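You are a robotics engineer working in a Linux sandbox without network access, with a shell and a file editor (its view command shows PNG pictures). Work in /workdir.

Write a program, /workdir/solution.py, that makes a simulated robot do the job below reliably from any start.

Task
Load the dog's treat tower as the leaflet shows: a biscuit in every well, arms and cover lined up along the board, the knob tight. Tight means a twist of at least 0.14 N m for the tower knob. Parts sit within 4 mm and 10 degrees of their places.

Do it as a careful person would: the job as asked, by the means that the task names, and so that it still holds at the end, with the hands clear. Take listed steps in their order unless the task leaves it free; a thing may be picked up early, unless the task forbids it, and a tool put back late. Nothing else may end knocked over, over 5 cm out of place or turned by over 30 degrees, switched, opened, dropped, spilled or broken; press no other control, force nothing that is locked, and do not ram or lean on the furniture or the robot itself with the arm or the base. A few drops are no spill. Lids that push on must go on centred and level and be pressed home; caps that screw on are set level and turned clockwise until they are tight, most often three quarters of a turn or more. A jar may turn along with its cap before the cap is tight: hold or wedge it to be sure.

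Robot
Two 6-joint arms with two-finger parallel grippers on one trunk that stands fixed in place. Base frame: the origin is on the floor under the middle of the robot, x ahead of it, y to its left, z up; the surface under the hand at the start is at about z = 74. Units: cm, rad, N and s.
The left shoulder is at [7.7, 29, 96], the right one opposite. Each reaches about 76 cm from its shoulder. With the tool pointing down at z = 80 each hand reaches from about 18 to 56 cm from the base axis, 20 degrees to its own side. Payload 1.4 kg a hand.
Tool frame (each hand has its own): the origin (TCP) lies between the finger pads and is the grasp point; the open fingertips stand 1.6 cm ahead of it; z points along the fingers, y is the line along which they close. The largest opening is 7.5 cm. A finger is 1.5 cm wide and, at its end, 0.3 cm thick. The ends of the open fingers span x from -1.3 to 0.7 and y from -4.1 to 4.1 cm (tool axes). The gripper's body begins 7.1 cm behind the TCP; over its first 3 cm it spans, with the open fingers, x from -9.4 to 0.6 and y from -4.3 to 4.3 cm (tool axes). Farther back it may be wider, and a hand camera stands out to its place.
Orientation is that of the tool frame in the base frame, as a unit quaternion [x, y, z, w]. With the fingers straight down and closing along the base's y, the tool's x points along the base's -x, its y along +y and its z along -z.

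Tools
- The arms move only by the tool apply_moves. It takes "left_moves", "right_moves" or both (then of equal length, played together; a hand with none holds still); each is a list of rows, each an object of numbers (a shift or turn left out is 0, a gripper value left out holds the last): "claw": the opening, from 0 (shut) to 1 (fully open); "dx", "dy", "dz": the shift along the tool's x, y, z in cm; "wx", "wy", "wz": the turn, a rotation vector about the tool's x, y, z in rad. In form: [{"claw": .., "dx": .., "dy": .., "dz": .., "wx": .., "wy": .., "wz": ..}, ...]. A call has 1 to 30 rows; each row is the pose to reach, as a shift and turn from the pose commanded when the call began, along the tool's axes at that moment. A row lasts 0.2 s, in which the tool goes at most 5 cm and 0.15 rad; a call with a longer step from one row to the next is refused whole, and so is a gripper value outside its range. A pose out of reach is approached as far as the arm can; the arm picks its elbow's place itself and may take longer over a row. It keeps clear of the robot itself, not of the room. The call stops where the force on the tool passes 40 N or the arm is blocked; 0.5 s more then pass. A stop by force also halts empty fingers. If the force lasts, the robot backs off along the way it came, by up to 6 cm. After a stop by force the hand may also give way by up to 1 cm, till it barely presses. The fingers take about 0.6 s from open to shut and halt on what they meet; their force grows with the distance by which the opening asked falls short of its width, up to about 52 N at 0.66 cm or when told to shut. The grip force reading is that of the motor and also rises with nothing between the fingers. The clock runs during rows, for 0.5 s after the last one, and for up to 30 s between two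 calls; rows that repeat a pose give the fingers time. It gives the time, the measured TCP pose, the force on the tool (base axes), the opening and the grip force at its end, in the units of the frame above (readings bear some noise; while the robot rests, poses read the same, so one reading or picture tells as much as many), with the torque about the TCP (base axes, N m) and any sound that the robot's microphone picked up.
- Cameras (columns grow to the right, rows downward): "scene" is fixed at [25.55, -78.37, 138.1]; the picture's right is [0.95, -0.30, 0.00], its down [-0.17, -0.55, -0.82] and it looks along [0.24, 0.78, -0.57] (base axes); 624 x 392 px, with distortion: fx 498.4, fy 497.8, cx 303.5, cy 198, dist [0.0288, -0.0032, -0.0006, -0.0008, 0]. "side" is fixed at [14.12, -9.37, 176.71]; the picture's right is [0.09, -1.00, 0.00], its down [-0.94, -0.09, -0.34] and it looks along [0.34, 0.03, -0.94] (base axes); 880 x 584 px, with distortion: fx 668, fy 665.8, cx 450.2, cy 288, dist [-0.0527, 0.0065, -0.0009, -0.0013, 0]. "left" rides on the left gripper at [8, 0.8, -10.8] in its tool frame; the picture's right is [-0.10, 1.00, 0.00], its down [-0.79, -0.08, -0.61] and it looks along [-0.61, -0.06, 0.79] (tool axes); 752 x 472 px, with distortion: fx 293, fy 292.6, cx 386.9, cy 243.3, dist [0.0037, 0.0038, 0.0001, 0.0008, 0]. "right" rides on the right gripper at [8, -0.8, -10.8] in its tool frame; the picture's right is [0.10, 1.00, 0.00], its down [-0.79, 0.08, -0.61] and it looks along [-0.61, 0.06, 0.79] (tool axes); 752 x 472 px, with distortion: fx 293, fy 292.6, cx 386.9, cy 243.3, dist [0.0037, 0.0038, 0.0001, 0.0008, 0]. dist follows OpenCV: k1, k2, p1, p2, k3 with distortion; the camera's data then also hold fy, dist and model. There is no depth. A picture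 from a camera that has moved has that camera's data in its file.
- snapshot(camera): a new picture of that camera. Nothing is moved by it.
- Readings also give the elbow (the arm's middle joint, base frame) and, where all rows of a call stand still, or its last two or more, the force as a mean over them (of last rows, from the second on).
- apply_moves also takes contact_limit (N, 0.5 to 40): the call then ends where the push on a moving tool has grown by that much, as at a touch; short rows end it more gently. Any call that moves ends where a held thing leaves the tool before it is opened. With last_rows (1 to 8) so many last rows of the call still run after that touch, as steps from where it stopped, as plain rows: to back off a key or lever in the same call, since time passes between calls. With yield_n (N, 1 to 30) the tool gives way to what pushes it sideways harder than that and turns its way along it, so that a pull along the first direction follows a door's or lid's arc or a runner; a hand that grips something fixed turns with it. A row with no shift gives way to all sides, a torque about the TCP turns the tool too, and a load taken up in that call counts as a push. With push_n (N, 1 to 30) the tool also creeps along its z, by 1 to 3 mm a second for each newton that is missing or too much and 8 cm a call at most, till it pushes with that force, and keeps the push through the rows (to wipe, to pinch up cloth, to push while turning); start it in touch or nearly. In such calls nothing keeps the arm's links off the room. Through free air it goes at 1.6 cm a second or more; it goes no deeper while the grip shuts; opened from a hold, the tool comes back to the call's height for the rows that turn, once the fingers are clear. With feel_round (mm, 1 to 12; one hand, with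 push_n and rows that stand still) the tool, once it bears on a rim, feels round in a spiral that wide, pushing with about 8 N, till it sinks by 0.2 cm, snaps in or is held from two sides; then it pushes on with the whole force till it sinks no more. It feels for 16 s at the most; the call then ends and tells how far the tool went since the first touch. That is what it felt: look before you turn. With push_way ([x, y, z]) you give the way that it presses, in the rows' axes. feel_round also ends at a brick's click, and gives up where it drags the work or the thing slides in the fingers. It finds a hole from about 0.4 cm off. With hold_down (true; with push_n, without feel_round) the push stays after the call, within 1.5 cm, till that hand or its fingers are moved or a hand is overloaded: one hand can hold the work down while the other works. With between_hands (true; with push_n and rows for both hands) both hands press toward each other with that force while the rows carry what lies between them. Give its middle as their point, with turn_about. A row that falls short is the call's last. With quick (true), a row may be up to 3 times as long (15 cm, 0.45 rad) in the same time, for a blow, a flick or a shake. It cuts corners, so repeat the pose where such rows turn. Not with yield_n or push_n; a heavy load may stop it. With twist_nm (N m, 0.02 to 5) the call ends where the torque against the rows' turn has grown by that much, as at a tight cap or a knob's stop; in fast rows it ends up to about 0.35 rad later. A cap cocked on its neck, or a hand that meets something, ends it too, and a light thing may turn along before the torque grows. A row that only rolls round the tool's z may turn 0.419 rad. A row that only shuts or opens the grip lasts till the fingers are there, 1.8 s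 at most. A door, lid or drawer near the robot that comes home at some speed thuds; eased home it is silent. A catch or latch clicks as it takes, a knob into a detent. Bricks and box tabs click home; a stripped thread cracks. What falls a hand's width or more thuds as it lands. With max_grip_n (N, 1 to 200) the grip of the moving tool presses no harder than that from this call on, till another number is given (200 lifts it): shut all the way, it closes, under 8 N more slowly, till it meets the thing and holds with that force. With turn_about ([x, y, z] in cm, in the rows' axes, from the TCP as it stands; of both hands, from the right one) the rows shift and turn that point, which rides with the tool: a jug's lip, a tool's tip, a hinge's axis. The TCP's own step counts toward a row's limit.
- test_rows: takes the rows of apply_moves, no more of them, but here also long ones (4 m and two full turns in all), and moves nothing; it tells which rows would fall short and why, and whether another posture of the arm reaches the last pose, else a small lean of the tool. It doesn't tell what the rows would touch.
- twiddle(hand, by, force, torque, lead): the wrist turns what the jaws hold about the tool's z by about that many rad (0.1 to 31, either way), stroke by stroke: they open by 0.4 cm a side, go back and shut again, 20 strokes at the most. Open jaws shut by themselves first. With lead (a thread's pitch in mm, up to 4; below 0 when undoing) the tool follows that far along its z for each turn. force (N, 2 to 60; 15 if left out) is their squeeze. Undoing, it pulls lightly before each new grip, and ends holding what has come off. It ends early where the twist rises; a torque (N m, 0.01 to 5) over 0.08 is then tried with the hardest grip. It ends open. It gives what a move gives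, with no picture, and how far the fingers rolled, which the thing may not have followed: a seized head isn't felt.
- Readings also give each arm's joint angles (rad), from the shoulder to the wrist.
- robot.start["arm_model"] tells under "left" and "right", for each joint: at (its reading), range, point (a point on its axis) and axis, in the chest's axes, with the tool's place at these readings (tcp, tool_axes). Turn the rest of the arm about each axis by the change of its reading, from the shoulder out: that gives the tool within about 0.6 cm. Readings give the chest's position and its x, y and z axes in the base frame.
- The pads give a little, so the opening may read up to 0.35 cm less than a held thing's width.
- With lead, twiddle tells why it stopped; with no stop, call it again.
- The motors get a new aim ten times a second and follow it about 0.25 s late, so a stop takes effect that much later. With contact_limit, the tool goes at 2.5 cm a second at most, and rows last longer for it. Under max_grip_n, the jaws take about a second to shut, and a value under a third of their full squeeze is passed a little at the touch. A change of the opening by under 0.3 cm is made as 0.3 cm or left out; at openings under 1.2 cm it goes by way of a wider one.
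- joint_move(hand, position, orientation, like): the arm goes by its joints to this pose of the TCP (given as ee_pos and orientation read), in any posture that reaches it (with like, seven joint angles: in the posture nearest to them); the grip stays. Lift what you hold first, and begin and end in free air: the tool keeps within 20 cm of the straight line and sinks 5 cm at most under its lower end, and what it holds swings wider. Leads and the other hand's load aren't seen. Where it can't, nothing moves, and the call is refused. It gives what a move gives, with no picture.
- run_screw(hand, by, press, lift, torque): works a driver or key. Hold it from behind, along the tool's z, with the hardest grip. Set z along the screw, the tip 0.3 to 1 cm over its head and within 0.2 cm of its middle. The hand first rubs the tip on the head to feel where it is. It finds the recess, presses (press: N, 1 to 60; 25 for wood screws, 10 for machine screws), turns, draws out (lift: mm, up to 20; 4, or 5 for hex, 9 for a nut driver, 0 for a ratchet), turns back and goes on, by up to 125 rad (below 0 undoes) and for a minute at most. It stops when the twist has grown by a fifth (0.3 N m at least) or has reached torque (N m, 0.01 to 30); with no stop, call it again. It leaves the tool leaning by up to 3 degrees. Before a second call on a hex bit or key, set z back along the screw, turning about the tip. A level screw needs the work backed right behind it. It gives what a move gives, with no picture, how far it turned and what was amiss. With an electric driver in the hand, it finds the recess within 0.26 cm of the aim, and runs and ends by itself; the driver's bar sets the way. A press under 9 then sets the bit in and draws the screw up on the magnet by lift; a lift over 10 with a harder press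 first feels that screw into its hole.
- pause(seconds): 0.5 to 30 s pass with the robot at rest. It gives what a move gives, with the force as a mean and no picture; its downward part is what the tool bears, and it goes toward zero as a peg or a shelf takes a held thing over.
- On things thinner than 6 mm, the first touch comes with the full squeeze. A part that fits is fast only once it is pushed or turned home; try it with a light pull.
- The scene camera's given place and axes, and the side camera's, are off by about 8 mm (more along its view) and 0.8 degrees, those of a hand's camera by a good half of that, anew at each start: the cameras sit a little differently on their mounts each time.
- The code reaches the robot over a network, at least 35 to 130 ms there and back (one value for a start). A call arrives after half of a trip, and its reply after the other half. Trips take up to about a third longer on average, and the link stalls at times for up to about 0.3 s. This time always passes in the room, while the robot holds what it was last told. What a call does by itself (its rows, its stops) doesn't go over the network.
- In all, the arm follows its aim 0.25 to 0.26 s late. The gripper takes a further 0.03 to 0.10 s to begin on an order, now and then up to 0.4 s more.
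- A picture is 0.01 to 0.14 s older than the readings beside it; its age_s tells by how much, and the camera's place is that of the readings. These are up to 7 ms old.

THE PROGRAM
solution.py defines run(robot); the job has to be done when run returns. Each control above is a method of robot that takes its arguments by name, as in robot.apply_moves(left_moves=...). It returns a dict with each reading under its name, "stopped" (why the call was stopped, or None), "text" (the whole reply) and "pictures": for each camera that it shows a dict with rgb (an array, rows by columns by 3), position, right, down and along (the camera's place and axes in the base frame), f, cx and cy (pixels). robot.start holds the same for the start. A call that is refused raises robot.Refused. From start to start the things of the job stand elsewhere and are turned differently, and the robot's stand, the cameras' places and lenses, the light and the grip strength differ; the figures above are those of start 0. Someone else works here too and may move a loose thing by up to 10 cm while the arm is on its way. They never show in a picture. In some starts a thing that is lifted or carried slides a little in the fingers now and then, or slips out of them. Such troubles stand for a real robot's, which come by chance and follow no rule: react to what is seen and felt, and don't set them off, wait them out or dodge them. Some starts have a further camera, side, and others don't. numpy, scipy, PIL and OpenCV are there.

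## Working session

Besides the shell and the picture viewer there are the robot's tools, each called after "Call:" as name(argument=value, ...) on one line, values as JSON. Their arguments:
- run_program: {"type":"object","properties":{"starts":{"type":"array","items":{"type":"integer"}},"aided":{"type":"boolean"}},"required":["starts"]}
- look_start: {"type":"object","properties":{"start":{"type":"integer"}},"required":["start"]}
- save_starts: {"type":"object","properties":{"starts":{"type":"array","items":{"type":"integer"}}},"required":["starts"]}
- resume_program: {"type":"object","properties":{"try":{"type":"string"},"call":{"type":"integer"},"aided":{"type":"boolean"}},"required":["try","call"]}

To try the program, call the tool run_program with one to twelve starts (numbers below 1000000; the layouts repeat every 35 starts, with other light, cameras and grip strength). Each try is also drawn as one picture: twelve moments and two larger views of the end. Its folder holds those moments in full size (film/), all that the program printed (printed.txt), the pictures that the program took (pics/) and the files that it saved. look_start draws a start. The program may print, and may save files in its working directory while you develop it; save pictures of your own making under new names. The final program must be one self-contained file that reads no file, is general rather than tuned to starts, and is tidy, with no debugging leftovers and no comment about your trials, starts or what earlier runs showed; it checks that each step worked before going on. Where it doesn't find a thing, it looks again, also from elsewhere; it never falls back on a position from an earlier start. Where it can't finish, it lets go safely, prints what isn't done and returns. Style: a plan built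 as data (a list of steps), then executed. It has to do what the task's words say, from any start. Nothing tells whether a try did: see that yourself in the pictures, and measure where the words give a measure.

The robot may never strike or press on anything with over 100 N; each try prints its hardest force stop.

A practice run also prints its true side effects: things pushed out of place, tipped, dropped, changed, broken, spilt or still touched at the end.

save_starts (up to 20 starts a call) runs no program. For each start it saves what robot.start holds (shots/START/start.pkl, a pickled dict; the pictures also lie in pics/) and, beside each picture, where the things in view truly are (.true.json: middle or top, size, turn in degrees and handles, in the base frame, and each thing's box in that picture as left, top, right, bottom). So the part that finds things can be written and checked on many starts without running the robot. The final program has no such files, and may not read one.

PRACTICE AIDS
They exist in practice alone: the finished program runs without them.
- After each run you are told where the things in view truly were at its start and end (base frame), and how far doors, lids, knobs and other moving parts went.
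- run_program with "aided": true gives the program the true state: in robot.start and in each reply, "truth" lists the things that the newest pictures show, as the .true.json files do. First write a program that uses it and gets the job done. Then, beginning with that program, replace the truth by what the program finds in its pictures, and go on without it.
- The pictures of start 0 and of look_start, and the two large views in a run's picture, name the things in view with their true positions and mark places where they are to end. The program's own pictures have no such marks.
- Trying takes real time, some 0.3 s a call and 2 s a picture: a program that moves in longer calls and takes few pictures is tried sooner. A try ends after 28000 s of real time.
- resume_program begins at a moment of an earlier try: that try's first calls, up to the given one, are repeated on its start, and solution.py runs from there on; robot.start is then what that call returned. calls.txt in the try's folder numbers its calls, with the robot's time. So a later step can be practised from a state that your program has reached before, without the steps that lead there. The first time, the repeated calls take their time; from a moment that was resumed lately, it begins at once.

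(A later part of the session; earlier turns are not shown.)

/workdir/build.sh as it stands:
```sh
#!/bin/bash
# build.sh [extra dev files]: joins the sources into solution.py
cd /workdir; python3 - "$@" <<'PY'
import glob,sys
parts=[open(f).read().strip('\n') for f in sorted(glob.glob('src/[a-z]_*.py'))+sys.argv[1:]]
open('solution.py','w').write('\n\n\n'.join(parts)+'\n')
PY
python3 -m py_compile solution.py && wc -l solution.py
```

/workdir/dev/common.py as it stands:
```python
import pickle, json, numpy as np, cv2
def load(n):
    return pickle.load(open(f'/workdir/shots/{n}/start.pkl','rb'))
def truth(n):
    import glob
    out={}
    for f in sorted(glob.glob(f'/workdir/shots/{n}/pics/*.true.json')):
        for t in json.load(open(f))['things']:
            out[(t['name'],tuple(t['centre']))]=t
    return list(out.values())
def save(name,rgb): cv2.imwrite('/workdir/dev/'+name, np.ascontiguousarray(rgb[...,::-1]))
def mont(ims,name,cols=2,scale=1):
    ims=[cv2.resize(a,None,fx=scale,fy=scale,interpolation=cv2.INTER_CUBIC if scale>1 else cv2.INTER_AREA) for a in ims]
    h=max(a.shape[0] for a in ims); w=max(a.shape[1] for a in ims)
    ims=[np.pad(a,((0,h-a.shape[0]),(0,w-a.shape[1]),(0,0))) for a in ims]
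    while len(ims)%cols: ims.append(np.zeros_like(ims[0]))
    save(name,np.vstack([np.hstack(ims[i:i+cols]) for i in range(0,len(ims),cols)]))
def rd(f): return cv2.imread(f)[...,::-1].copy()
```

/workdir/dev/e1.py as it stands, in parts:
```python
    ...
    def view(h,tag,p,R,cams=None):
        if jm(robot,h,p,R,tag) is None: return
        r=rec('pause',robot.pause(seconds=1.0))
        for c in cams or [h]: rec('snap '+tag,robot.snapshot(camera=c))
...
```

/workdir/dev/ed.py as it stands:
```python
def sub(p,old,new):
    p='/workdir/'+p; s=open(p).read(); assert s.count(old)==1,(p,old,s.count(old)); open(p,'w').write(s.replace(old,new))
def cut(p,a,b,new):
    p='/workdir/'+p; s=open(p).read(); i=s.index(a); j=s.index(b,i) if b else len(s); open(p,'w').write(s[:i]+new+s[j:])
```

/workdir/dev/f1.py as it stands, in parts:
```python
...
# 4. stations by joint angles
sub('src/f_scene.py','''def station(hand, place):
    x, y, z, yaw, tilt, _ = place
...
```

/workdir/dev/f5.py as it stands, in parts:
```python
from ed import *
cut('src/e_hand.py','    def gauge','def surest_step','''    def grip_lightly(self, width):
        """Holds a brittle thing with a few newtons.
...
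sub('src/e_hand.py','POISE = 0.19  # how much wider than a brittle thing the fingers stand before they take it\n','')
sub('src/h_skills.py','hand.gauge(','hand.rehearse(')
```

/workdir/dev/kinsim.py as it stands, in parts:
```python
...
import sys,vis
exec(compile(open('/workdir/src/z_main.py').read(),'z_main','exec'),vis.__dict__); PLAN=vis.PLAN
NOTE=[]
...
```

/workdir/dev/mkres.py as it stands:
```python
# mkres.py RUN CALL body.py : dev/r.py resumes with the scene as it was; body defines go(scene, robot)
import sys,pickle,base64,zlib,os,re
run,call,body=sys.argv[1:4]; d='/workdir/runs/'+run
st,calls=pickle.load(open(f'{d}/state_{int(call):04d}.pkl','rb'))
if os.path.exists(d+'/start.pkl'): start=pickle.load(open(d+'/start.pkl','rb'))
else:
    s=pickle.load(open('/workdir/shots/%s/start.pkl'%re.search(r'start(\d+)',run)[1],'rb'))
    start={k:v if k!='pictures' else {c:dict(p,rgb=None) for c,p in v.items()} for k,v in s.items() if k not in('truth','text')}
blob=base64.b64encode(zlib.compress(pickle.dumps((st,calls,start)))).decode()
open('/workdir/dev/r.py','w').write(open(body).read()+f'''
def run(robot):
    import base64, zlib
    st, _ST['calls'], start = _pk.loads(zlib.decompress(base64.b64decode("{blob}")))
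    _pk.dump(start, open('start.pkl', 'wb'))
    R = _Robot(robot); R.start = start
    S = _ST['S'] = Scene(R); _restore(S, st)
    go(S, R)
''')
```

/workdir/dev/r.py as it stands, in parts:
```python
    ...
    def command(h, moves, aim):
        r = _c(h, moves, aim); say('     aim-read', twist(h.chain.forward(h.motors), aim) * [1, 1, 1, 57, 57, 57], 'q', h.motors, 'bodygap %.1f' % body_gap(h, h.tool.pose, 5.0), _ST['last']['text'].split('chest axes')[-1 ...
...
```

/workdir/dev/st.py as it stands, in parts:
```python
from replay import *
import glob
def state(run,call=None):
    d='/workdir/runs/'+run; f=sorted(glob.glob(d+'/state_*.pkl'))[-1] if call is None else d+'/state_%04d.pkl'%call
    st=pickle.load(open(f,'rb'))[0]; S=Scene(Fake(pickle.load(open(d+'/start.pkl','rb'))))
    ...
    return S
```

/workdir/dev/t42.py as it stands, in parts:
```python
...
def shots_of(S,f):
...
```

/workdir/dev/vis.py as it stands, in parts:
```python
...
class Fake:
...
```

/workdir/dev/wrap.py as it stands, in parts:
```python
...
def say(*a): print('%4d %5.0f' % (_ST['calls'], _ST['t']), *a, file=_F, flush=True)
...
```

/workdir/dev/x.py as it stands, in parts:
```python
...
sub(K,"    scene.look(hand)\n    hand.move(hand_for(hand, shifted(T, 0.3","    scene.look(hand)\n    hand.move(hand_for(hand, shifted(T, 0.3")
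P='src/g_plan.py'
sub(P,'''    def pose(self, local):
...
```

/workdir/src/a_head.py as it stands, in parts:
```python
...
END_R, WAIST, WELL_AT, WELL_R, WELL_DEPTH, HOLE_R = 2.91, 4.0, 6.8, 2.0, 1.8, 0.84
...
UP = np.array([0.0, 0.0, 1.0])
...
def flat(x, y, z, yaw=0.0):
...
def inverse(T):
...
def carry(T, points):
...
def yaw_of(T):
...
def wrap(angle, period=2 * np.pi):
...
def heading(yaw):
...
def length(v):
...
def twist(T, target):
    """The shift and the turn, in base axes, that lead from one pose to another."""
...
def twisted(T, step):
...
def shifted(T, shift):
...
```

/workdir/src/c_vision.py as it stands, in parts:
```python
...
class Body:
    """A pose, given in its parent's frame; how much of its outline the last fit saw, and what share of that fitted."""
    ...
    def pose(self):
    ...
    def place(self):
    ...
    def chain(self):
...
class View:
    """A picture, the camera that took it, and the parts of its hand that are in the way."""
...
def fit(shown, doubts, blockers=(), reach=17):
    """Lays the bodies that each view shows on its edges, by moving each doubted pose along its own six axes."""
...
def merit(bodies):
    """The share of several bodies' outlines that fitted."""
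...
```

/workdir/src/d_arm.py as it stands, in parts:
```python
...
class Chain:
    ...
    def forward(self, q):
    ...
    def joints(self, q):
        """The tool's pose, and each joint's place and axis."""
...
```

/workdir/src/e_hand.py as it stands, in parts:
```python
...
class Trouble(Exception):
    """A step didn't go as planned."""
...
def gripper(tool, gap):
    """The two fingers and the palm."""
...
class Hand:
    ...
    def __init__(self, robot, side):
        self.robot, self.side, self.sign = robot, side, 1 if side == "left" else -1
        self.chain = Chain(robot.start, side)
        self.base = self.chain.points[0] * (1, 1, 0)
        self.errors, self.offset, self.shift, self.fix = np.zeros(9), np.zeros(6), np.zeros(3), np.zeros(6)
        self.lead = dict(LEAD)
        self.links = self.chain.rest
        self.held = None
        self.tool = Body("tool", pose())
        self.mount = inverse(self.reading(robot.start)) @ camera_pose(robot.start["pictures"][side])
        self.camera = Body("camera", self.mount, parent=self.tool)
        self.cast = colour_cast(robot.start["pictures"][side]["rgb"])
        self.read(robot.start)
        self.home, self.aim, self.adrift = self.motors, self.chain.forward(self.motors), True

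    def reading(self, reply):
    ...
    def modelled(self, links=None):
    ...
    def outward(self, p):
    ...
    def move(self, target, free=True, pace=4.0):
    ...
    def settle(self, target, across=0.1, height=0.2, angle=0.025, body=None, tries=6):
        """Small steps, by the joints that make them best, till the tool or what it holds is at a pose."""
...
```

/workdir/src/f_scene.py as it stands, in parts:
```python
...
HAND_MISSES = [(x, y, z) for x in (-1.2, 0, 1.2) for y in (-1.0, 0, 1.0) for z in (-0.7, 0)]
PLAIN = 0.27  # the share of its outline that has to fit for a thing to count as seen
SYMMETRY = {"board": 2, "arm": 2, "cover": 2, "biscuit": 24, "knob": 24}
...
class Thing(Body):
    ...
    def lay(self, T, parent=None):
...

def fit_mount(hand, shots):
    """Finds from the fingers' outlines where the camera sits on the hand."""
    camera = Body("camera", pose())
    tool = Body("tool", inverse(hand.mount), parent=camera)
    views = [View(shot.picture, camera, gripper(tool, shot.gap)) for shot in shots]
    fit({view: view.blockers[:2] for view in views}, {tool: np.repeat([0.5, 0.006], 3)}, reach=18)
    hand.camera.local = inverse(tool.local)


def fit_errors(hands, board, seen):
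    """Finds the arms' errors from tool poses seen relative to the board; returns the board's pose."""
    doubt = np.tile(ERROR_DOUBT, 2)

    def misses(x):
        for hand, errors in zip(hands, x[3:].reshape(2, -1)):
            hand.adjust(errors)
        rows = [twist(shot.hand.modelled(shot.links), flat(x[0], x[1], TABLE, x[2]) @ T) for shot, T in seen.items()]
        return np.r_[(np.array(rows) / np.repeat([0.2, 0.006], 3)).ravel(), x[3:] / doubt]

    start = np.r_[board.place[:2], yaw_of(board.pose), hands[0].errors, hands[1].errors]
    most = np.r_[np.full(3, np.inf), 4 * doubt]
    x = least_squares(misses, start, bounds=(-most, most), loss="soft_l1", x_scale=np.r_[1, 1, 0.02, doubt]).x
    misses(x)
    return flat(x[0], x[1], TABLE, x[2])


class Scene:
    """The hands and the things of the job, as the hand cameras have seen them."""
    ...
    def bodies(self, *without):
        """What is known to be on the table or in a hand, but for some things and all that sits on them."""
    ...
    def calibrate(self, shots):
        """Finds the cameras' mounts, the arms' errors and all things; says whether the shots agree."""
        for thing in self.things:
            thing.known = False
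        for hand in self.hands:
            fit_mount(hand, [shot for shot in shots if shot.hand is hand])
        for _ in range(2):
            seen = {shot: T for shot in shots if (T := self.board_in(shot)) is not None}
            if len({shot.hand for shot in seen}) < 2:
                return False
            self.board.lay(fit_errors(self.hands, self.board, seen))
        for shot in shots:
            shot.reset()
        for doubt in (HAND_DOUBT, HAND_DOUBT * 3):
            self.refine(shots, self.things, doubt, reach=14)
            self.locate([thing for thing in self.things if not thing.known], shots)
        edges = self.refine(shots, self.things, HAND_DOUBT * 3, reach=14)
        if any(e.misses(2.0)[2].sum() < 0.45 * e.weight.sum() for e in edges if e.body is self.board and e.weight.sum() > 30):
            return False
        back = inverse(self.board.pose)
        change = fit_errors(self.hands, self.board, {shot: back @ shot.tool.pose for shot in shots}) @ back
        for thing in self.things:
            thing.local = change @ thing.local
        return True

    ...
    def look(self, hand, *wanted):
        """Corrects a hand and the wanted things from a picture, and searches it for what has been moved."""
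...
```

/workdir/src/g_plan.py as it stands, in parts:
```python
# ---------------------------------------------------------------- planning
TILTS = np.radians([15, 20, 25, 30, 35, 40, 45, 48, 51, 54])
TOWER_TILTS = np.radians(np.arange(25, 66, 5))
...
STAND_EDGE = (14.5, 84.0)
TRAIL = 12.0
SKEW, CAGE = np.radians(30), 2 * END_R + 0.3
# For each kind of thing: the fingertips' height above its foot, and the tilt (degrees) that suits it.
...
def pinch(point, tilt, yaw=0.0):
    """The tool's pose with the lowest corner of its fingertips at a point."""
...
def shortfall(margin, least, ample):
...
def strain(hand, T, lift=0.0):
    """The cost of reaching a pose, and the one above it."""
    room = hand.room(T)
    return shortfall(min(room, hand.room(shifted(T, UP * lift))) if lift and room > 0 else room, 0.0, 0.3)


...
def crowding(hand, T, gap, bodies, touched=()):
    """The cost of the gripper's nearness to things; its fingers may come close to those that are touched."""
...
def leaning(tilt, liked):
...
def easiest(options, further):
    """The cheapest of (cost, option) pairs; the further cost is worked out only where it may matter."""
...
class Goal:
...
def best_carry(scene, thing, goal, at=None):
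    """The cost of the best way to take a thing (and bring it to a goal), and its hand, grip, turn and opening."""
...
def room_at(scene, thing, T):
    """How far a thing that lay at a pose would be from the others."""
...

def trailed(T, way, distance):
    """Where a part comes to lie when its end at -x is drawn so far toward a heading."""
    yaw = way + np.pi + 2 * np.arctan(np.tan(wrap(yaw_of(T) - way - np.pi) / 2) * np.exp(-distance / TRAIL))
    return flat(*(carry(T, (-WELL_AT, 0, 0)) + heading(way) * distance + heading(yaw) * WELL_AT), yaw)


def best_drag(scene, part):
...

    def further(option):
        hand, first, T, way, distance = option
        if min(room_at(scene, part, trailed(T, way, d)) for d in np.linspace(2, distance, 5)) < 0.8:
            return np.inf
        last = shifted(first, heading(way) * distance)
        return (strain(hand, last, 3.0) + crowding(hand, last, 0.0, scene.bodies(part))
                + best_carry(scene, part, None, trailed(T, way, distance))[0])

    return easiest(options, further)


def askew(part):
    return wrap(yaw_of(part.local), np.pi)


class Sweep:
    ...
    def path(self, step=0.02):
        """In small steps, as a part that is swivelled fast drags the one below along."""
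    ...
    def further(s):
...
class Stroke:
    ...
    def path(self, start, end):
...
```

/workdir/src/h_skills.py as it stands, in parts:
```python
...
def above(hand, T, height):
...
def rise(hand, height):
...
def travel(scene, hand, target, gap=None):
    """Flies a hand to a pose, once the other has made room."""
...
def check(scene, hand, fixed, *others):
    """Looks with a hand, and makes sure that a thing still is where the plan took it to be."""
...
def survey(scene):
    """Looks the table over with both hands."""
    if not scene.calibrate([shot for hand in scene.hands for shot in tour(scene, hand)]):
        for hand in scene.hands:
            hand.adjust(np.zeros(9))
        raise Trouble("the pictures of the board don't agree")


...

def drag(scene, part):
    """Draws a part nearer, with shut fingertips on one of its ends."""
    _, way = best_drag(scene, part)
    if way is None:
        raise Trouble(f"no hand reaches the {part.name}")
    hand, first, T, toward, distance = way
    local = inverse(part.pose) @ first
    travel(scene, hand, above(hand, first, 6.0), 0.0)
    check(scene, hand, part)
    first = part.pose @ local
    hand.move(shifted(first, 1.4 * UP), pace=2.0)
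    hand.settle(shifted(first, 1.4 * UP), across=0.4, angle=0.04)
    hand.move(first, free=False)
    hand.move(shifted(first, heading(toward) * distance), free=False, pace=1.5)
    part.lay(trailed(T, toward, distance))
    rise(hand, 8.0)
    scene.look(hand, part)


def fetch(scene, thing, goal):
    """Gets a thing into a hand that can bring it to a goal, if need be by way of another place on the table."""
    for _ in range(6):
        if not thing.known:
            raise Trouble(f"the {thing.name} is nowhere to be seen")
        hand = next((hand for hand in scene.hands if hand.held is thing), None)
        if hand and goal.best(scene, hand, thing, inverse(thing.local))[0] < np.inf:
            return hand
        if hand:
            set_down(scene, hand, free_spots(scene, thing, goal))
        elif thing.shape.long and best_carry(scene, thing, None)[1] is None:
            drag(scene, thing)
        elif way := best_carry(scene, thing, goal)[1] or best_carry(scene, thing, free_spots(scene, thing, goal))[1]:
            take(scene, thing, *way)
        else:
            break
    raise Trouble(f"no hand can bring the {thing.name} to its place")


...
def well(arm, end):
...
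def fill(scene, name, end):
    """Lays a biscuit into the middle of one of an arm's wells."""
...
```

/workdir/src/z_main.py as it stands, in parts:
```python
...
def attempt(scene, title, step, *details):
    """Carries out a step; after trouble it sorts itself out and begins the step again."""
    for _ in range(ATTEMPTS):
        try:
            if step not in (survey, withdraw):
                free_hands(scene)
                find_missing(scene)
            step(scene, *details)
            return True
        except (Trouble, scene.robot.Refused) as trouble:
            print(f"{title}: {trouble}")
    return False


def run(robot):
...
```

View /workdir/dev/a.png

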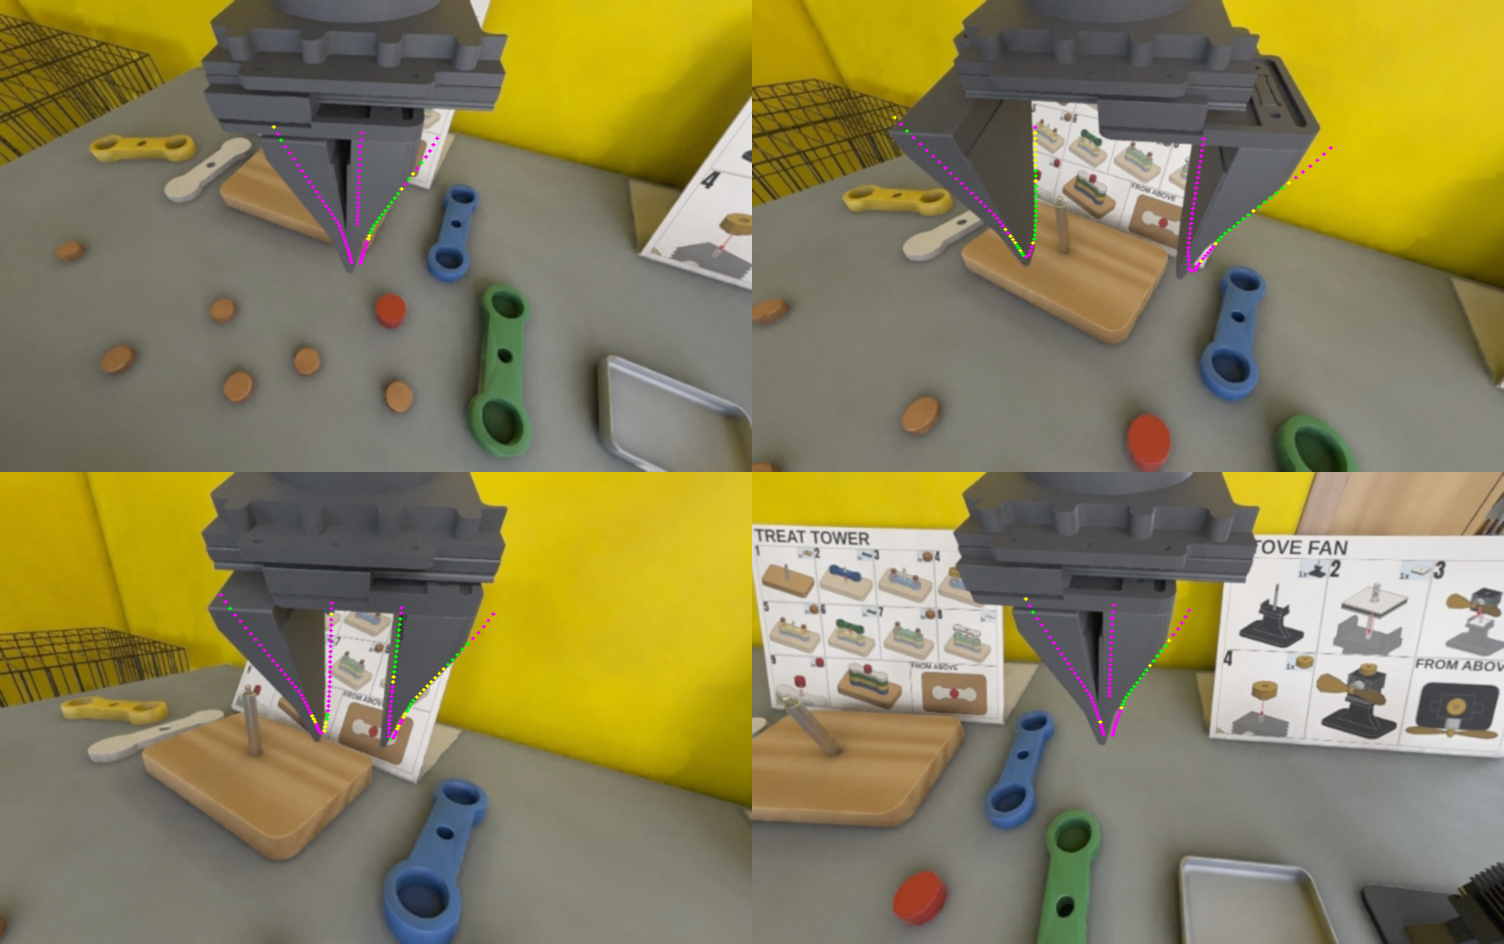

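```bash
cd /workdir/dev && cat > f6.py <<'EOF'
from ed import *
cut('src/f_scene.py','def fit_mount','def fit_errors','''def fit_mount(hand, shots):
    """Finds from the fingers' outlines where the camera sits on the hand; returns the share of them that fitted."""
    camera = Body("camera", pose())
    tool = Body("tool", pose(), parent=camera)
    views = [View(shot.picture, camera, gripper(tool, shot.gap)) for shot in shots]
    shown, most = {view: view.blockers[:2] for view in views}, 0.0
    for miss in MOUNT_MISSES:
        tool.local = shifted(inverse(hand.mount), miss)
        fit(shown, {tool: np.repeat([0.5, 0.006], 3)}, reach=18)
        if (share := merit(sum(shown.values(), []))) > most + 0.02:
            hand.camera.local, most = inverse(tool.local), share
    return most


''')
sub('src/f_scene.py','PLAIN = 0.27','MOUNT_MISSES = [(x, y, 0) for x in (0, -0.8, 0.8) for y in (0, -0.8, 0.8)]\nPLAIN = 0.27')
sub('src/f_scene.py','''        for hand in self.hands:
            fit_mount(hand, [shot for shot in shots if shot.hand is hand])
''','''        if any(fit_mount(hand, [shot for shot in shots if shot.hand is hand]) < 0.4 for hand in self.hands):
            return False
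''')
sub('src/h_skills.py',"the pictures of the board don't agree","the pictures don't agree")
EOF
python f6.py; cat > t69.py <<'EOF'
# the mount fits
from t42 import *
_m=vis.merit; L=[]
def m(b): L.append(_m(b)); return L[-1]
vis.merit=m
for run in sys.argv[1:]:
    d='/workdir/runs/'+run
    if not glob.glob(d+'/survey_*.pkl') or not os.path.exists(d+'/start.pkl'): continue
    S=Scene(Fake(pickle.load(open(d+'/start.pkl','rb')))); shots=shots_of(S,sorted(glob.glob(d+'/survey_*.pkl'))[-1])
    for h in S.hands:
        L.clear(); t=time.time(); r=fit_mount(h,[s for s in shots if s.hand is h])
        print(run[4:],h.side[0],twist(h.mount,h.camera.local)*[1,1,1,57,57,57],'%.2f'%r,''.join('%d'%min(9,x/max(L)*10) for x in L),'%.1fs'%(time.time()-t))
EOF
(python t69.py 058_start{24,13,28,10,9,26,3,7,14,29,30,32} > o1.txt & python t69.py 050_start{11,16,17,18,20,22,25} $(cd ../runs; ls -d 042_* ) > o2.txt; wait); cat o1.txt o2.txt
```

```text
start24 l [ 0.35 -0.04 -0.17  0.36  0.18 -0.26] 0.74 939122422 0.7s
start24 r [-0.26 -0.63 -0.73  0.07  0.37  0.32] 0.73 291111993 0.6s
start13 l [-0.18 -0.17 -0.03  0.21  0.58 -0.39] 0.73 999122922 0.7s
start13 r [ 0.3  -0.29 -0.2   0.47  0.54  0.12] 0.71 939011939 0.7s
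start28 l [-0.13 -0.17  0.21 -0.26  0.61  0.22] 0.71 999012939 0.7s
start28 r [ 0.   -0.62 -0.35  0.44  0.51  0.22] 0.74 922111999 0.7s
start10 l [-0.26 -0.01 -0.18 -0.07  0.41 -0.1 ] 0.72 993822221 0.7s
start10 r [-0.88  0.29 -0.14  0.15  0.34 -0.01] 0.68 993992201 0.7s
start9 l [-0.53 -0.13  0.64 -0.27  0.48 -0.47] 0.73 999522322 0.7s
start9 r [ 0.17 -0.22  0.04  0.08  0.35  0.2 ] 0.74 939122935 0.7s
start26 l [-0.11  0.22 -0.09 -0.3   0.52  0.27] 0.73 999969021 0.6s
start26 r [-0.22 -0.46 -0.98  0.33  0.45  0.53] 0.74 592101993 0.7s
start3 l [-1.   -0.42  0.49  0.06  0.32  0.7 ] 0.76 992101992 0.7s
start3 r [-0.   -0.03  0.36 -0.09  0.62  0.13] 0.73 939322723 0.6s
start7 l [-0.39 -0.09  0.14 -0.4   0.81 -0.3 ] 0.70 999922221 0.7s
start7 r [-0.69  0.08  0.34 -0.1   0.25  0.13] 0.75 993992321 0.7s
start14 l [ 0.49 -0.07 -0.45 -0.17  0.17 -0.  ] 0.75 939212523 0.7s
start14 r [-0.28 -0.37  0.63  0.06  0.53  0.38] 0.75 939021979 0.7s
start29 l [-0.54  0.08  0.65 -0.18  0.72 -0.27] 0.71 999967232 0.7s
start29 r [-0.56 -0.11 -0.5   0.52  0.68  0.19] 0.74 993101892 0.6s
start30 l [-0.07  0.34 -0.04 -0.54  0.18 -0.15] 0.75 964979021 0.7s
start30 r [-0.7   0.24 -0.11 -0.08  0.7   0.21] 0.70 993992221 0.7s
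start32 l [ 0.08 -0.02 -0.32 -0.26  0.78 -0.41] 0.70 999923322 0.7s
start32 r [-0.2  -0.25 -0.09 -0.24  0.52  0.03] 0.76 999121998 0.7s
start11 l [-0.21  0.1   0.05 -0.06  0.54 -0.1 ] 0.69 999923122 0.6s
start11 r [ 0.28  0.44 -0.03 -0.19  0.7  -0.09] 0.75 939999010 0.6s
start16 l [ 0.49 -0.23  0.39  0.06  0.68 -0.25] 0.71 929210429 0.7s
start16 r [-0.26  0.02  0.31 -0.09  0.63  0.21] 0.74 999922922 0.7s
start17 l [ 0.35 -0.18  0.15 -0.33  0.51  0.25] 0.69 939110929 0.6s
start17 r [ 0.23 -0.15 -0.12 -0.25  0.62 -0.09] 0.74 939222914 0.7s
start18 l [ 0.34  0.11 -0.59 -0.54  0.59  0.02] 0.70 939935121 0.7s
start18 r [ 0.37  0.01 -0.34  0.11  0.61  0.27] 0.71 939322434 0.7s
start20 l [-0.81  0.4   0.19  0.28  0.84 -0.32] 0.72 992993111 0.7s
start20 r [ 0.11 -0.2  -0.19  0.45  0.77 -0.23] 0.70 949121927 0.7s
start22 l [ 0.44 -0.2  -0.67  0.14  0.2  -0.25] 0.75 959212932 0.6s
start22 r [ 0.27 -0.33 -0.34  0.35  0.25 -0.04] 0.76 999021969 0.7s
start25 l [-0.26 -0.1  -0.27  0.15  0.51  0.36] 0.64 994222981 0.7s
start25 r [ 0.52  0.22 -0.74 -0.    0.45 -0.23] 0.75 949925112 0.6s
start0 l [-0.86 -0.31  0.55  0.14  0.37 -0.  ] 0.65 993221993 0.7s
start0 r [-0.16  0.37 -0.61 -0.4   0.38 -0.28] 0.68 993993012 0.7s
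start12 l [ 0.73  0.05  0.16 -0.27  0.75 -0.21] 0.74 929229213 0.7s
start12 r [-0.28  0.22  0.15 -0.71  0.44  0.29] 0.72 999979021 0.7s
start15 l [-0.11 -0.2  -0.34 -0.22  0.44 -0.03] 0.71 999022932 0.7s
start15 r [ 0.12  0.1  -0.22  0.17  0.62 -0.09] 0.74 999922122 0.6s
start19 l [ 0.05  0.43 -0.96  0.07  0.6  -0.44] 0.69 992999102 0.6s
start19 r [-0.87 -0.05  0.69  0.18  0.43  0.14] 0.71 993221972 0.7s
start23 l [-0.2   0.08  0.03 -0.62  1.14  0.04] 0.69 999934121 0.7s
start23 r [-0.04  0.03 -0.59 -0.39  0.97 -0.25] 0.75 999933122 0.7s
start4 l [-0.16  0.09 -0.3  -0.33  0.53  0.27] 0.72 999943222 0.7s
start4 r [ 0.   -0.07  0.48 -0.33  0.36 -0.21] 0.75 939922223 0.7s
start5 l [ 0.57  0.66 -0.72  0.11  0.52 -0.4 ] 0.67 923939111 0.7s
start5 r [ 0.31 -0.14 -0.3  -0.41  0.66 -0.  ] 0.72 939322624 0.7s
start8 l [ 0.25 -0.61 -0.12  0.26  0.5   0.24] 0.74 533110959 0.7s
start8 r [ 0.31 -0.37 -0.26 -0.22  0.37  0.04] 0.69 939021939 0.7s
```

```bash
cd /workdir/dev && cat > f7.py <<'EOF'
from ed import *
sub('src/f_scene.py','MOUNT_MISSES = [(x, y, 0) for x in (0, -0.8, 0.8) for y in (0, -0.8, 0.8)]','MOUNT_MISSES = sorted(((0.7 * i, 0.7 * j, 0) for i in range(-2, 3) for j in range(-2, 3)), key=length)')
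sub('src/f_scene.py',') < 0.4 for hand in self.hands',') < 0.45 for hand in self.hands')
sub('src/g_plan.py','''    """The cost of reaching a pose, and the one above it."""
    room = hand.room(T)
    return shortfall(min(room, hand.room(shifted(T, UP * lift))) if lift and room > 0 else room, 0.0, 0.3)
''','''    """The cost of reaching a pose, and the one above it. Poses like one that has brought trouble cost more."""
    room = hand.room(T)
    if room <= 0:
        return np.inf
    doubt = sum(np.exp(-length(twist(P, T) / (3, 3, 30, 0.3, 0.3, 0.3)) ** 2) for P in hand.mishaps)
    return shortfall(min(room, hand.room(shifted(T, UP * lift))) if lift else room, 0.0, 0.3) + doubt
''')
sub('src/e_hand.py','''        self.held = None
        self.tool = Body''','''        self.held, self.mishaps = None, []
        self.tool = Body''')
sub('src/z_main.py','''            print(f"{title}: {trouble}")
''','''            print(f"{title}: {trouble}")
            for hand in scene.hands:
                hand.mishaps.append(hand.tool.pose)
''')
sub('src/z_main.py','it sorts itself out and begins the step again.','it sorts itself out and begins the step again, in another way if it can.')
sub('src/g_plan.py','48, 51, 54])','48, 51, 54, 56, 58])')
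cut('src/g_plan.py','def trailed','    def further(option):\n        hand, first','''def trailed(thing, T, way, distance):
    """Where a thing comes to lie when it is drawn so far toward a heading; a long one is drawn by its end at -x."""
    if not thing.shape.long:
        return shifted(T, heading(way) * distance)
    yaw = way + np.pi + 2 * np.arctan(np.tan(wrap(yaw_of(T) - way - np.pi) / 2) * np.exp(-distance / TRAIL))
    return flat(*(carry(T, (-WELL_AT, 0, 0)) + heading(way) * distance + heading(yaw) * WELL_AT), yaw)


def best_drag(scene, thing):
    """The cost of the best way to draw a thing to where it can be taken, and its hand, first pose, shift and outcome."""
    options = []
    for hand in scene.hands:
        for T in (thing.pose, thing.pose @ flat(0, 0, 0, np.pi))[:1 + thing.shape.long]:
            end = carry(T, (-WELL_AT * thing.shape.long, 0, thing.shape.height - SINK * (thing.kind == "arm")))
            over = flat(*end, hand.outward(end))
            poses = [(leaning(tilt, 40), over @ pinch((-0.3, 0, 0), tilt)) for tilt in TILTS]
            cost, first = easiest(poses, lambda P: strain(hand, P, 3.0) + crowding(hand, P, 0.0, scene.bodies(thing)))
            options += [(cost + 0.2 * distance, (hand, first, T, yaw_of(over) + np.pi + aside, distance))
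                        for aside in np.linspace(-0.8, 0.8, 5) for distance in (5, 8, 11, 14)]

''')
cut('src/g_plan.py','    def further(option):\n        hand, first','def askew','''    def further(option):
        hand, first, T, way, distance = option
        if min(room_at(scene, thing, trailed(thing, T, way, d)) for d in np.linspace(2, distance, 5)) < 0.8:
            return np.inf
        last = shifted(first, heading(way) * distance)
        return (strain(hand, last, 3.0) + crowding(hand, last, 0.0, scene.bodies(thing))
                + best_carry(scene, thing, None, trailed(thing, T, way, distance))[0])

    return easiest(options, further)


''')
sub('src/g_plan.py','TRAIL = 12.0\n','TRAIL, SINK = 12.0, 0.9  # how soon a drawn part swings into line; how far under its top the fingertips aim\n')
cut('src/h_skills.py','def drag','def fetch','''def drag(scene, thing):
    """Draws a thing nearer, with shut fingertips on its top or in its well."""
    _, way = best_drag(scene, thing)
    if way is None:
        raise Trouble(f"no hand reaches the {thing.name}")
    hand, first, T, toward, distance = way
    local = inverse(thing.pose) @ first
    travel(scene, hand, above(hand, first, 6.0), 0.0)
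    check(scene, hand, thing)
    hand.move(shifted(thing.pose @ local, 1.4 * UP), pace=2.0)
    check(scene, hand, thing)
    first = thing.pose @ local
    hand.settle(shifted(first, 1.4 * UP), across=0.25, angle=0.04)
    first = shifted(first, -UP * SINK * (thing.kind != "arm"))
    hand.move(first, free=False)
    hand.move(shifted(first, heading(toward) * distance), free=False, pace=1.5)
    thing.lay(trailed(thing, T, toward, distance))
    rise(hand, 8.0)
    scene.look(hand, thing)


''')
sub('src/h_skills.py','elif thing.shape.long and best_carry','elif best_carry')
EOF
python f7.py; cat > t68.py <<'EOF'
from st import *
S=state('058_start3'); h=S.hands[0]; b=max(S.biscuits,key=lambda b:b.place[0]); t=time.time(); c,w=best_drag(S,b); print(c,time.time()-t); print(w[0].side,w[1],np.degrees(w[3]),w[4], np.degrees(np.arccos(-w[1][2,2])), h.room(w[1]))
EOF
python t68.py; cat > b60.py <<'EOF'
def go(S, R):
    _ST['verbose'] = 1
    try: fill(S, 'green arm', -1)
    except Trouble: pass
EOF
python mkres.py 058_start3 329 b60.py && cd .. && ./build.sh dev/wrap.py dev/r.py
```

```text
8.476362950605226 2.0825304985046387
left [[-0.53  0.09  0.84 74.83]
 [ 0.05  1.   -0.08 23.53]
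 [-0.85  0.   -0.53 76.87]
 [ 0.    0.    0.    1.  ]] 174.6191992134758 5 58.00000000000001 0.11872509025867864
2008 solution.py
```

Call:
resume_program(try="058_start3", call=329, aided=true)

```text
start 3: the program ran to its end; ended at 597 s after 22 calls; force stops 0; side effects: none; picture: runs/063_start3/film.png
truly, at the start (base frame, cm): treat tower board middle [58.5, -4.3, 80.4], turned -100.0 degrees; blue swivel arm middle [58.3, -25.0, 75.2], turned 2.0 degrees; dog biscuit middle [76.2, 22.8, 74.7], turned -18.0 degrees; dog biscuit middle [41.1, 5.9, 74.7], turned 98.0 degrees; yellow swivel arm middle [36.4, 19.2, 75.2], turned 115.0 degrees; dog biscuit middle [42.7, -26.5, 74.7], turned -14.0 degrees; dog biscuit middle [38.5, -2.4, 74.7], turned -179.0 degrees; green swivel arm middle [63.8, -40.3, 75.2], turned 13.0 degrees; dog biscuit middle [26.2, -19.0, 74.7], turned -179.0 degrees; dog biscuit middle [38.7, -11.6, 74.7], turned -149.0 degrees; white swivel cover middle [59.8, 17.9, 74.7], turned 2.0 degrees; tower knob middle [41.4, -19.9, 75.2], turned -97.0 degrees
truly, at the end (base frame, cm): treat tower board middle [58.5, -4.3, 80.4], turned -100.0 degrees; blue swivel arm middle [58.5, -4.3, 78.4], turned 79.0 degrees; dog biscuit middle [76.2, 22.8, 74.7], turned -18.0 degrees; dog biscuit middle [60.0, 2.3, 81.0], turned 77.0 degrees; yellow swivel arm middle [58.5, -4.3, 80.8], turned 78.0 degrees; dog biscuit middle [57.1, -11.1, 81.0], turned -101.0 degrees; green swivel arm middle [58.5, -4.3, 83.2], turned 78.0 degrees; dog biscuit middle [59.9, 2.3, 78.5], turned -86.0 degrees; dog biscuit middle [59.7, 2.3, 83.4], turned -119.0 degrees; white swivel cover middle [59.8, 17.9, 74.7], turned 2.0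 degrees; tower knob middle [41.4, -19.9, 75.2], turned -97.0 degrees; treat tower leaflet middle [82.0, -4.1, 87.3], turned -90.0 degrees; scrap tray middle [48.0, -57.2, 75.1], turned -90.0 degrees
```

```bash
cd /workdir && cat runs/063_start3/log.txt | cut -c1-170 | head -70
```

```text
 329     0  drag biscuit
 330   558     apply 25 gap 4.22 grip 0.0 z 100.49 F [-2.8, 0.3, -1.9]
 331   564     apply 28 gap 0.0 grip 44.8 z 81.54 F [-1.5, 0.4, -0.5]
 332   564  look 1 l d[ 0.2  0.3 -1.  -0.2  0.  -0. ] biscu 0.95/30 1.0s
 333   568     apply 7 gap 0.0 grip 44.4 z 77.93 F [-4.2, 0.0, 1.6]
 334   568  look 2 l d[ 0.1 -0.   0.2  0.  -0.2  0.1] biscu 0.92/27 0.1s
 335   569     apply 5 gap 0.0 grip 44.0 z 76.51 F [-0.7, -0.5, 0.0]
 336   572     apply 10 gap 0.0 grip 44.7 z 74.68 F [0.1, 0.7, -0.8]
 337   574     apply 7 gap 0.0 grip 44.5 z 81.93 F [2.2, 0.7, -0.3]
 338   574  locate biscuit 1 from [71.14 23.87 74.  ] to [75.14 23.77 74.  ] None 0.52
 338   574  look 3 l d[-0.4  0.1  0.5 -0.4  0.6  0.2] biscu 0.83/25 0.2s
 338   574  drag biscuit
 339   578     apply 8 gap 0.0 grip 44.4 z 90.57 F [1.8, 0.5, 0.0]
 340   581     apply 15 gap 0.0 grip 44.4 z 81.36 F [4.6, -0.5, -0.2]
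 341   581  locate cover 1 from [59.8  18.49 74.  ] to False None 0.20
 341   581  look 4 l d[-0.5  0.4 -1.2  0.1 -0.1 -0.1] biscu 0.93/29 1.4s
 342   585     apply 7 gap 0.0 grip 44.3 z 78.51 F [2.7, -0.1, 0.1]
 343   585  look 5 l d[ 0.   0.1  0.  -0.1 -0.   0. ] biscu 0.93/27 0.1s
 344   586     apply 4 gap 0.0 grip 44.5 z 78.8 F [1.9, 0.0, 0.5]
 345   588     apply 4 gap 0.0 grip 45.2 z 78.05 F [-0.3, -0.3, -0.9]
 346   589     apply 4 gap 0.0 grip 44.2 z 78.61 F [-3.6, 0.4, 0.7]
 347   590     apply 4 gap 0.0 grip 44.3 z 78.34 F [0.3, -0.1, 0.5]
 348   592     apply 5 gap 0.0 grip 44.5 z 76.76 F [-3.8, 1.0, 0.7]
 349   595     apply 10 gap 0.0 grip 44.9 z 74.7 F [1.4, 0.8, -0.6]
 350   597     apply 7 gap 0.0 grip 44.8 z 82.05 F [1.3, 0.1, 0.3]
 351   597  locate biscuit 1 from [71.28 25.97 74.  ] to False None 0.40
 351   597 TROUBLE the biscuit isn't where it was
 351   597  look 6 l d[ 0.   0.   0.1 -0.1  0.1  0. ] biscu 0.02/29 1.1s
```

```bash
cd /workdir && grep -l "drag cover" runs/*/log.txt; grep -h -B1 -A4 "drag cover" runs/*/log.txt | cut -c1-150; cd dev; cat > b60.py <<'EOF'
def go(S, R):
    h = S.hands[0]; b = max(S.biscuits, key=lambda b: b.place[0]); P = b.pose; out = heading(h.outward(b.place))
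    T = flat(*b.place, h.outward(b.place)) @ pinch((-0.3, 0, 2.6), np.radians(54))
    travel(S, h, shifted(T, -7 * out + 3 * UP), 5.5)
    def see(tag):
        S.look(h, b); S.look(h, b); rel = b.place - h.tool.place
        say(tag, 'q', h.motors, 'true tool - modelled', P[:3, 3] - rel - h.modelled()[:3, 3], 'biscuit ahead %.2f' % (rel @ out), 'tilt %.1f' % np.degrees(np.arccos(-h.tool.pose[2, 2])))
    for back in (7, 4, 2.5, 1.5, 1.0):
        h.fix[:2] = 0; h.tool.local = twisted(h.modelled(), h.fix); b.lay(P)
        h.move(shifted(T, -back * out)); see(back)
    for k in range(4):
        h.run([h.links + np.array([0, .05, -.1, .05, 0, 0]) * [1, 1, 1, 1, 1, 1] * s for s in (.3, .6, 1, 1)]); see('more')
EOF
python mkres.py 058_start3 329 b60.py && cd .. && ./build.sh dev/wrap.py dev/r.py; cd dev; python - <<'EOF'
from st import *
S=state('058_start3'); h=S.hands[0]; q=np.array([0.09,1.52,0.48,0.21,1.55,0.06]); print(twist(h.modelled(q),h.modelled(q+[0,.05,-.1,.05,0,0])))
EOF
```

```text
runs/026_start19/log.txt
runs/042_start19/log.txt
 329   577 STEP thread cover
 329   577  drag cover
 332   588  look 73 l d[-0.   0.1 -0.1 -0.2  0.6  0. ] cover 0.71/131 0.2s
 337   597  look 74 l d[-0.   0.   0.1 -0.1 -0.  -0. ] cover 0.79/126 1.0s
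 337   597  drag cover
 339   602  look 75 l d[-0.1  0.  -0.  -0.4  0.5 -0. ] cover 0.77/136 0.2s
 344   611  look 76 l d[ 0.  -0.   0.  -0.1  0.2 -0. ] cover 0.75/124 1.0s
 344   611  take cover left tilt 35 [61.37 29.33 74.  ]
 347   620  look 77 l d[-0.   0.  -0.1  0.3 -0.   0. ] cover 0.92/80 0.1s
--
 297   575 STEP thread cover
 297   575  drag cover
 300   586  look 68 l d[-0.1 -0.1 -0.1 -0.3  0.7 -0.2] cover 0.72/129 0.2s
 305   595  locate cover 1 from [60.08 28.6  74.  ] to [61.86 28.16 74.  ] None 0.76
 305   595  look 69 l d[-0.1 -0.   0.  -0.1  0.1 -0.1] cover 0.76/126 0.8s
 305   595  take cover left tilt 35 [61.83 28.11 74.  ]
2016 solution.py
[ 0.24 -0.02 -0.08 -0.    0.    0.  ]
```

Call:
resume_program(try="058_start3", call=329, aided=true)

```text
start 3: the program ran to its end; ended at 581 s after 29 calls; force stops 0; side effects: none; picture: runs/064_start3/film.png
truly, at the start (base frame, cm): treat tower board middle [58.5, -4.3, 80.4], turned -100.0 degrees; blue swivel arm middle [58.3, -25.0, 75.2], turned 2.0 degrees; dog biscuit middle [76.2, 22.8, 74.7], turned -18.0 degrees; dog biscuit middle [41.1, 5.9, 74.7], turned 98.0 degrees; yellow swivel arm middle [36.4, 19.2, 75.2], turned 115.0 degrees; dog biscuit middle [42.7, -26.5, 74.7], turned -14.0 degrees; dog biscuit middle [38.5, -2.4, 74.7], turned -179.0 degrees; green swivel arm middle [63.8, -40.3, 75.2], turned 13.0 degrees; dog biscuit middle [26.2, -19.0, 74.7], turned -179.0 degrees; dog biscuit middle [38.7, -11.6, 74.7], turned -149.0 degrees; white swivel cover middle [59.8, 17.9, 74.7], turned 2.0 degrees; tower knob middle [41.4, -19.9, 75.2], turned -97.0 degrees
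truly, at the end (base frame, cm): treat tower board middle [58.5, -4.3, 80.4], turned -100.0 degrees; blue swivel arm middle [58.5, -4.3, 78.4], turned 79.0 degrees; dog biscuit middle [76.2, 22.8, 74.7], turned -18.0 degrees; yellow swivel arm middle [58.5, -4.3, 80.8], turned 78.0 degrees; green swivel arm middle [58.5, -4.3, 83.2], turned 78.0 degrees; dog biscuit middle [59.7, 2.3, 83.4], turned -119.0 degrees; white swivel cover middle [59.8, 17.9, 74.7], turned 2.0 degrees; tower knob middle [41.4, -19.9, 75.2], turned -97.0 degrees; treat tower leaflet middle [82.0, -4.1, 87.3], turned -90.0 degrees; scrap tray middle [48.0, -57.2, 75.1], turned -90.0 degrees
```

```bash
cd /workdir && cat runs/064_start3/log.txt | cut -c1-170 | head -70; cd dev; python -c "
from common import *
print([(t['centre'],t['yaw']) for t in truth(19) if 'cover' in t['name']])"
```

```text
 333   563  look 1 l d[-0.  -0.1 -0.1 -0.2  0.4 -0. ] biscu 0.90/20 0.1s
 334   563  look 2 l d[-0. -0. -0. -0.  0. -0.] biscu 0.90/21 0.1s
 334   563 7 q [ 0.09  1.08  1.26 -0.07  1.54  0.06] true tool - modelled [ 0.09  0.   -0.07] biscuit ahead 8.17 tilt 53.5
 336   566  look 3 l d[-0.   0.2 -0.1 -0.1 -0.2  0. ] biscu 0.88/23 0.1s
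 337   566  look 4 l d[-0.  0. -0. -0. -0.  0.] biscu 0.87/23 0.1s
 337   566 4 q [0.09 1.21 0.99 0.05 1.55 0.05] true tool - modelled [ 0.02  0.21 -0.13] biscuit ahead 5.06 tilt 54.6
 339   568  look 5 l d[ 0.1  0.1 -0.3  0.1  0.3 -0.1] biscu 0.88/25 0.1s
 340   568  look 6 l d[-0.   0.   0.   0.1  0.1 -0.1] biscu 0.90/25 0.1s
 340   568 2.5 q [0.09 1.3  0.8  0.16 1.56 0.05] true tool - modelled [ 0.17  0.17 -0.46] biscuit ahead 3.41 tilt 54.0
 342   570  look 7 l d[ 0.2  0.1 -0.3  0.   0.1  0. ] biscu 0.89/26 0.1s
 343   570  look 8 l d[ 0.   0.  -0.   0.   0.1 -0. ] biscu 0.89/26 0.1s
 343   570 1.5 q [0.09 1.36 0.67 0.22 1.56 0.05] true tool - modelled [ 0.32  0.14 -0.73] biscuit ahead 2.31 tilt 54.0
 345   572  look 9 l d[ 0.3  0.  -0.2 -0.2  0.2  0. ] biscu 0.88/26 0.1s
 346   572  look 10 l d[ 0.   0.  -0.  -0.   0.1 -0. ] biscu 0.91/26 0.1s
 346   572 1.0 q [0.09 1.41 0.57 0.28 1.55 0.06] true tool - modelled [ 0.42  0.05 -0.97] biscuit ahead 1.82 tilt 53.4
 348   574  look 11 l d[ 0.2  0.  -0.2  0.1  0.1  0. ] biscu 0.88/28 0.1s
 349   574  look 12 l d[ 0.  -0.   0.   0.1  0.1  0. ] biscu 0.89/28 0.1s
 349   574 more q [0.09 1.46 0.44 0.34 1.55 0.06] true tool - modelled [ 0.68  0.06 -1.16] biscuit ahead 0.67 tilt 54.6
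 351   576  look 13 l d[ 0.   0.1 -0.  -0.2 -0.1  0. ] biscu 0.86/29 0.1s
 352   576  locate cover 1 from [59.8  18.49 74.  ] to False None 0.17
 352   576  look 14 l d[-0.1 -0.   0.3  0.1 -0.5 -0.1] biscu 0.89/29 0.4s
 352   576 more q [0.09 1.49 0.35 0.38 1.55 0.06] true tool - modelled [ 0.78  0.08 -0.88] biscuit ahead 0.25 tilt 55.8
 354   579  look 15 l d[ 0.   0.  -0.5  0.1  0.3  0. ] biscu 0.82/28 0.1s
 355   579  look 16 l d[-0.1  0.   0.  -0.  -0.2 -0. ] biscu 0.89/28 0.1s
 355   579 more q [0.09 1.51 0.33 0.39 1.55 0.06] true tool - modelled [ 0.6   0.15 -1.36] biscuit ahead 0.53 tilt 55.2
 357   581  look 17 l d[ 0.  -0.   0.3  0.  -0.2 -0. ] biscu 0.91/28 0.1s
 358   581  look 18 l d[ 0.2 -0.   0.5 -0.1 -0.3  0. ] biscu 0.89/29 0.1s
 358   581 more q [0.09 1.52 0.31 0.41 1.55 0.06] true tool - modelled [ 0.94  0.13 -0.51] biscuit ahead 0.32 tilt 55.2
[([62.5, 28.9, 74.7], 87.0)]
```

```bash
cd /workdir/dev; cat > b60.py <<'EOF'
def go(S, R):
    h = S.hands[0]; b = max(S.biscuits, key=lambda b: b.place[0]); P = b.pose; out = heading(h.outward(b.place))
    T = flat(*b.place, h.outward(b.place)) @ pinch((-0.3, 0, 3.0), np.radians(50))
    travel(S, h, shifted(T, -7 * out + 3 * UP), 5.5)
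    def see(tag):
        S.look(h, b); rel = b.place - h.tool.place; L = _ST['last']; q = np.array(L['left_joint angles'])[h.chain.moving]
        say(tag, 'q', q, 'fk-read', twist(h.reading(L), h.chain.forward(q))[:3], 'aim-read', twist(h.reading(L), h.aim)[:3], 'elbow', h.chain.joints(q)[1][2] - L['left_elbow'], 'true - mod', P[:3, 3] - rel - h.modelled()[:3, 3], 'ahead %.2f' % (rel @ out), 'tilt %.1f %.1f' % (np.degrees(np.arccos(-h.tool.pose[2, 2])), np.degrees(np.arccos(-h.modelled()[2, 2]))))
    for back in (7, 4, 2.5):
        h.fix[:2] = 0; h.tool.local = twisted(h.modelled(), h.fix); b.lay(P)
        h.move(shifted(T, -back * out)); see(back)
    for k in range(7):
        A = shifted(h.aim, 0.4 * out); step = inverse(h.aim) @ A
        ok = h.command([dict(zip(("dx", "dy", "dz"), step[:3, 3].tolist()))] * 3, A); see('more %s' % ok)
        if not ok: break
EOF
python mkres.py 058_start3 329 b60.py && cd .. && ./build.sh dev/wrap.py dev/r.py
```

```text
2018 solution.py
```

Call:
resume_program(try="058_start3", call=329, aided=true)

```text
start 3: the program ran to its end; ended at 571 s after 14 calls; force stops 0; side effects: none; picture: runs/065_start3/film.png
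truly, at the start (base frame, cm): treat tower board middle [58.5, -4.3, 80.4], turned -100.0 degrees; blue swivel arm middle [58.3, -25.0, 75.2], turned 2.0 degrees; dog biscuit middle [76.2, 22.8, 74.7], turned -18.0 degrees; dog biscuit middle [41.1, 5.9, 74.7], turned 98.0 degrees; yellow swivel arm middle [36.4, 19.2, 75.2], turned 115.0 degrees; dog biscuit middle [42.7, -26.5, 74.7], turned -14.0 degrees; dog biscuit middle [38.5, -2.4, 74.7], turned -179.0 degrees; green swivel arm middle [63.8, -40.3, 75.2], turned 13.0 degrees; dog biscuit middle [26.2, -19.0, 74.7], turned -179.0 degrees; dog biscuit middle [38.7, -11.6, 74.7], turned -149.0 degrees; white swivel cover middle [59.8, 17.9, 74.7], turned 2.0 degrees; tower knob middle [41.4, -19.9, 75.2], turned -97.0 degrees
truly, at the end (base frame, cm): treat tower board middle [58.5, -4.3, 80.4], turned -100.0 degrees; blue swivel arm middle [58.5, -4.3, 78.4], turned 79.0 degrees; dog biscuit middle [76.2, 22.8, 74.7], turned -18.0 degrees; yellow swivel arm middle [58.5, -4.3, 80.8], turned 78.0 degrees; green swivel arm middle [58.5, -4.3, 83.2], turned 78.0 degrees; dog biscuit middle [59.7, 2.3, 83.4], turned -119.0 degrees; white swivel cover middle [59.8, 17.9, 74.7], turned 2.0 degrees; tower knob middle [41.4, -19.9, 75.2], turned -97.0 degrees; treat tower leaflet middle [82.0, -4.1, 87.3], turned -90.0 degrees; scrap tray middle [48.0, -57.2, 75.1], turned -90.0 degrees
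```

```bash
cd /workdir && grep -v " look " runs/065_start3/log.txt | cut -c1-470 | head -70
```

```text
 333   563 7 q [0.09 1.1  1.15 0.09 1.54 0.06] fk-read [ 0.01 -0.05  0.03] aim-read [ 0.13 -0.09 -0.07] elbow [0.04 0.01 0.04] true - mod [-0.08 -0.05 -0.03] ahead 8.22 tilt 49.8 50.0
 335   565 4 q [0.09 1.26 0.82 0.25 1.55 0.06] fk-read [0.   0.06 0.04] aim-read [-0.13 -0.04 -0.22] elbow [-0.05  0.06  0.02] true - mod [ 0.09  0.04 -0.4 ] ahead 4.81 tilt 50.3 50.6
 337   567 2.5 q [0.09 1.39 0.55 0.38 1.55 0.05] fk-read [ 0.03 -0.02  0.01] aim-read [-0.28  0.   -0.39] elbow [ 0.04 -0.03 -0.06] true - mod [ 0.36  0.15 -0.96] ahead 2.92 tilt 50.2 51.0
 339   569 more True q [0.09 1.41 0.47 0.43 1.55 0.05] fk-read [ 0.01  0.04 -0.02] aim-read [-0.36  0.07 -1.24] elbow [-0.05  0.06  0.02] true - mod [ 0.39  0.19 -1.08] ahead 2.43 tilt 50.9 51.6
 341   570 more True q [0.09 1.49 0.32 0.5  1.55 0.05] fk-read [-0.01 -0.04 -0.07] aim-read [-0.33 -0.02 -1.29] elbow [-0.02  0.03 -0.03] true - mod [ 0.64  0.16 -1.14] ahead 1.82 tilt 51.1 51.9
 342   571 SHORT apply_moves 3 .6, 0.8] left_wrist_torque: [0.01, -0.02, 0.05] left_finger_gap: 5.52 left_grip_force: 0.0 left_joint angles: [0.091, 1.492, 0.0, 0.302, 0.508, 1.555, 0.047] left_elbow: [34.19, 27.4, 98.1] left hand out of reach, approached as far as the arm can: row 1 (row 1: the arm is stretched; short by 0.5 cm and 0.0 rad) right_ee_pos: [32.1, -35.98, 100.55] right_orientation: [-0.001, 0.995, -0.004, 0.096] 
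 343   571 more False q [0.09 1.49 0.3  0.51 1.55 0.05] fk-read [ 0.02 -0.05  0.06] aim-read [ 0.04  0.02 -0.05] elbow [ 0.02  0.04 -0.03] true - mod [ 0.71  0.16 -0.99] ahead 1.73 tilt 51.3 51.9
```

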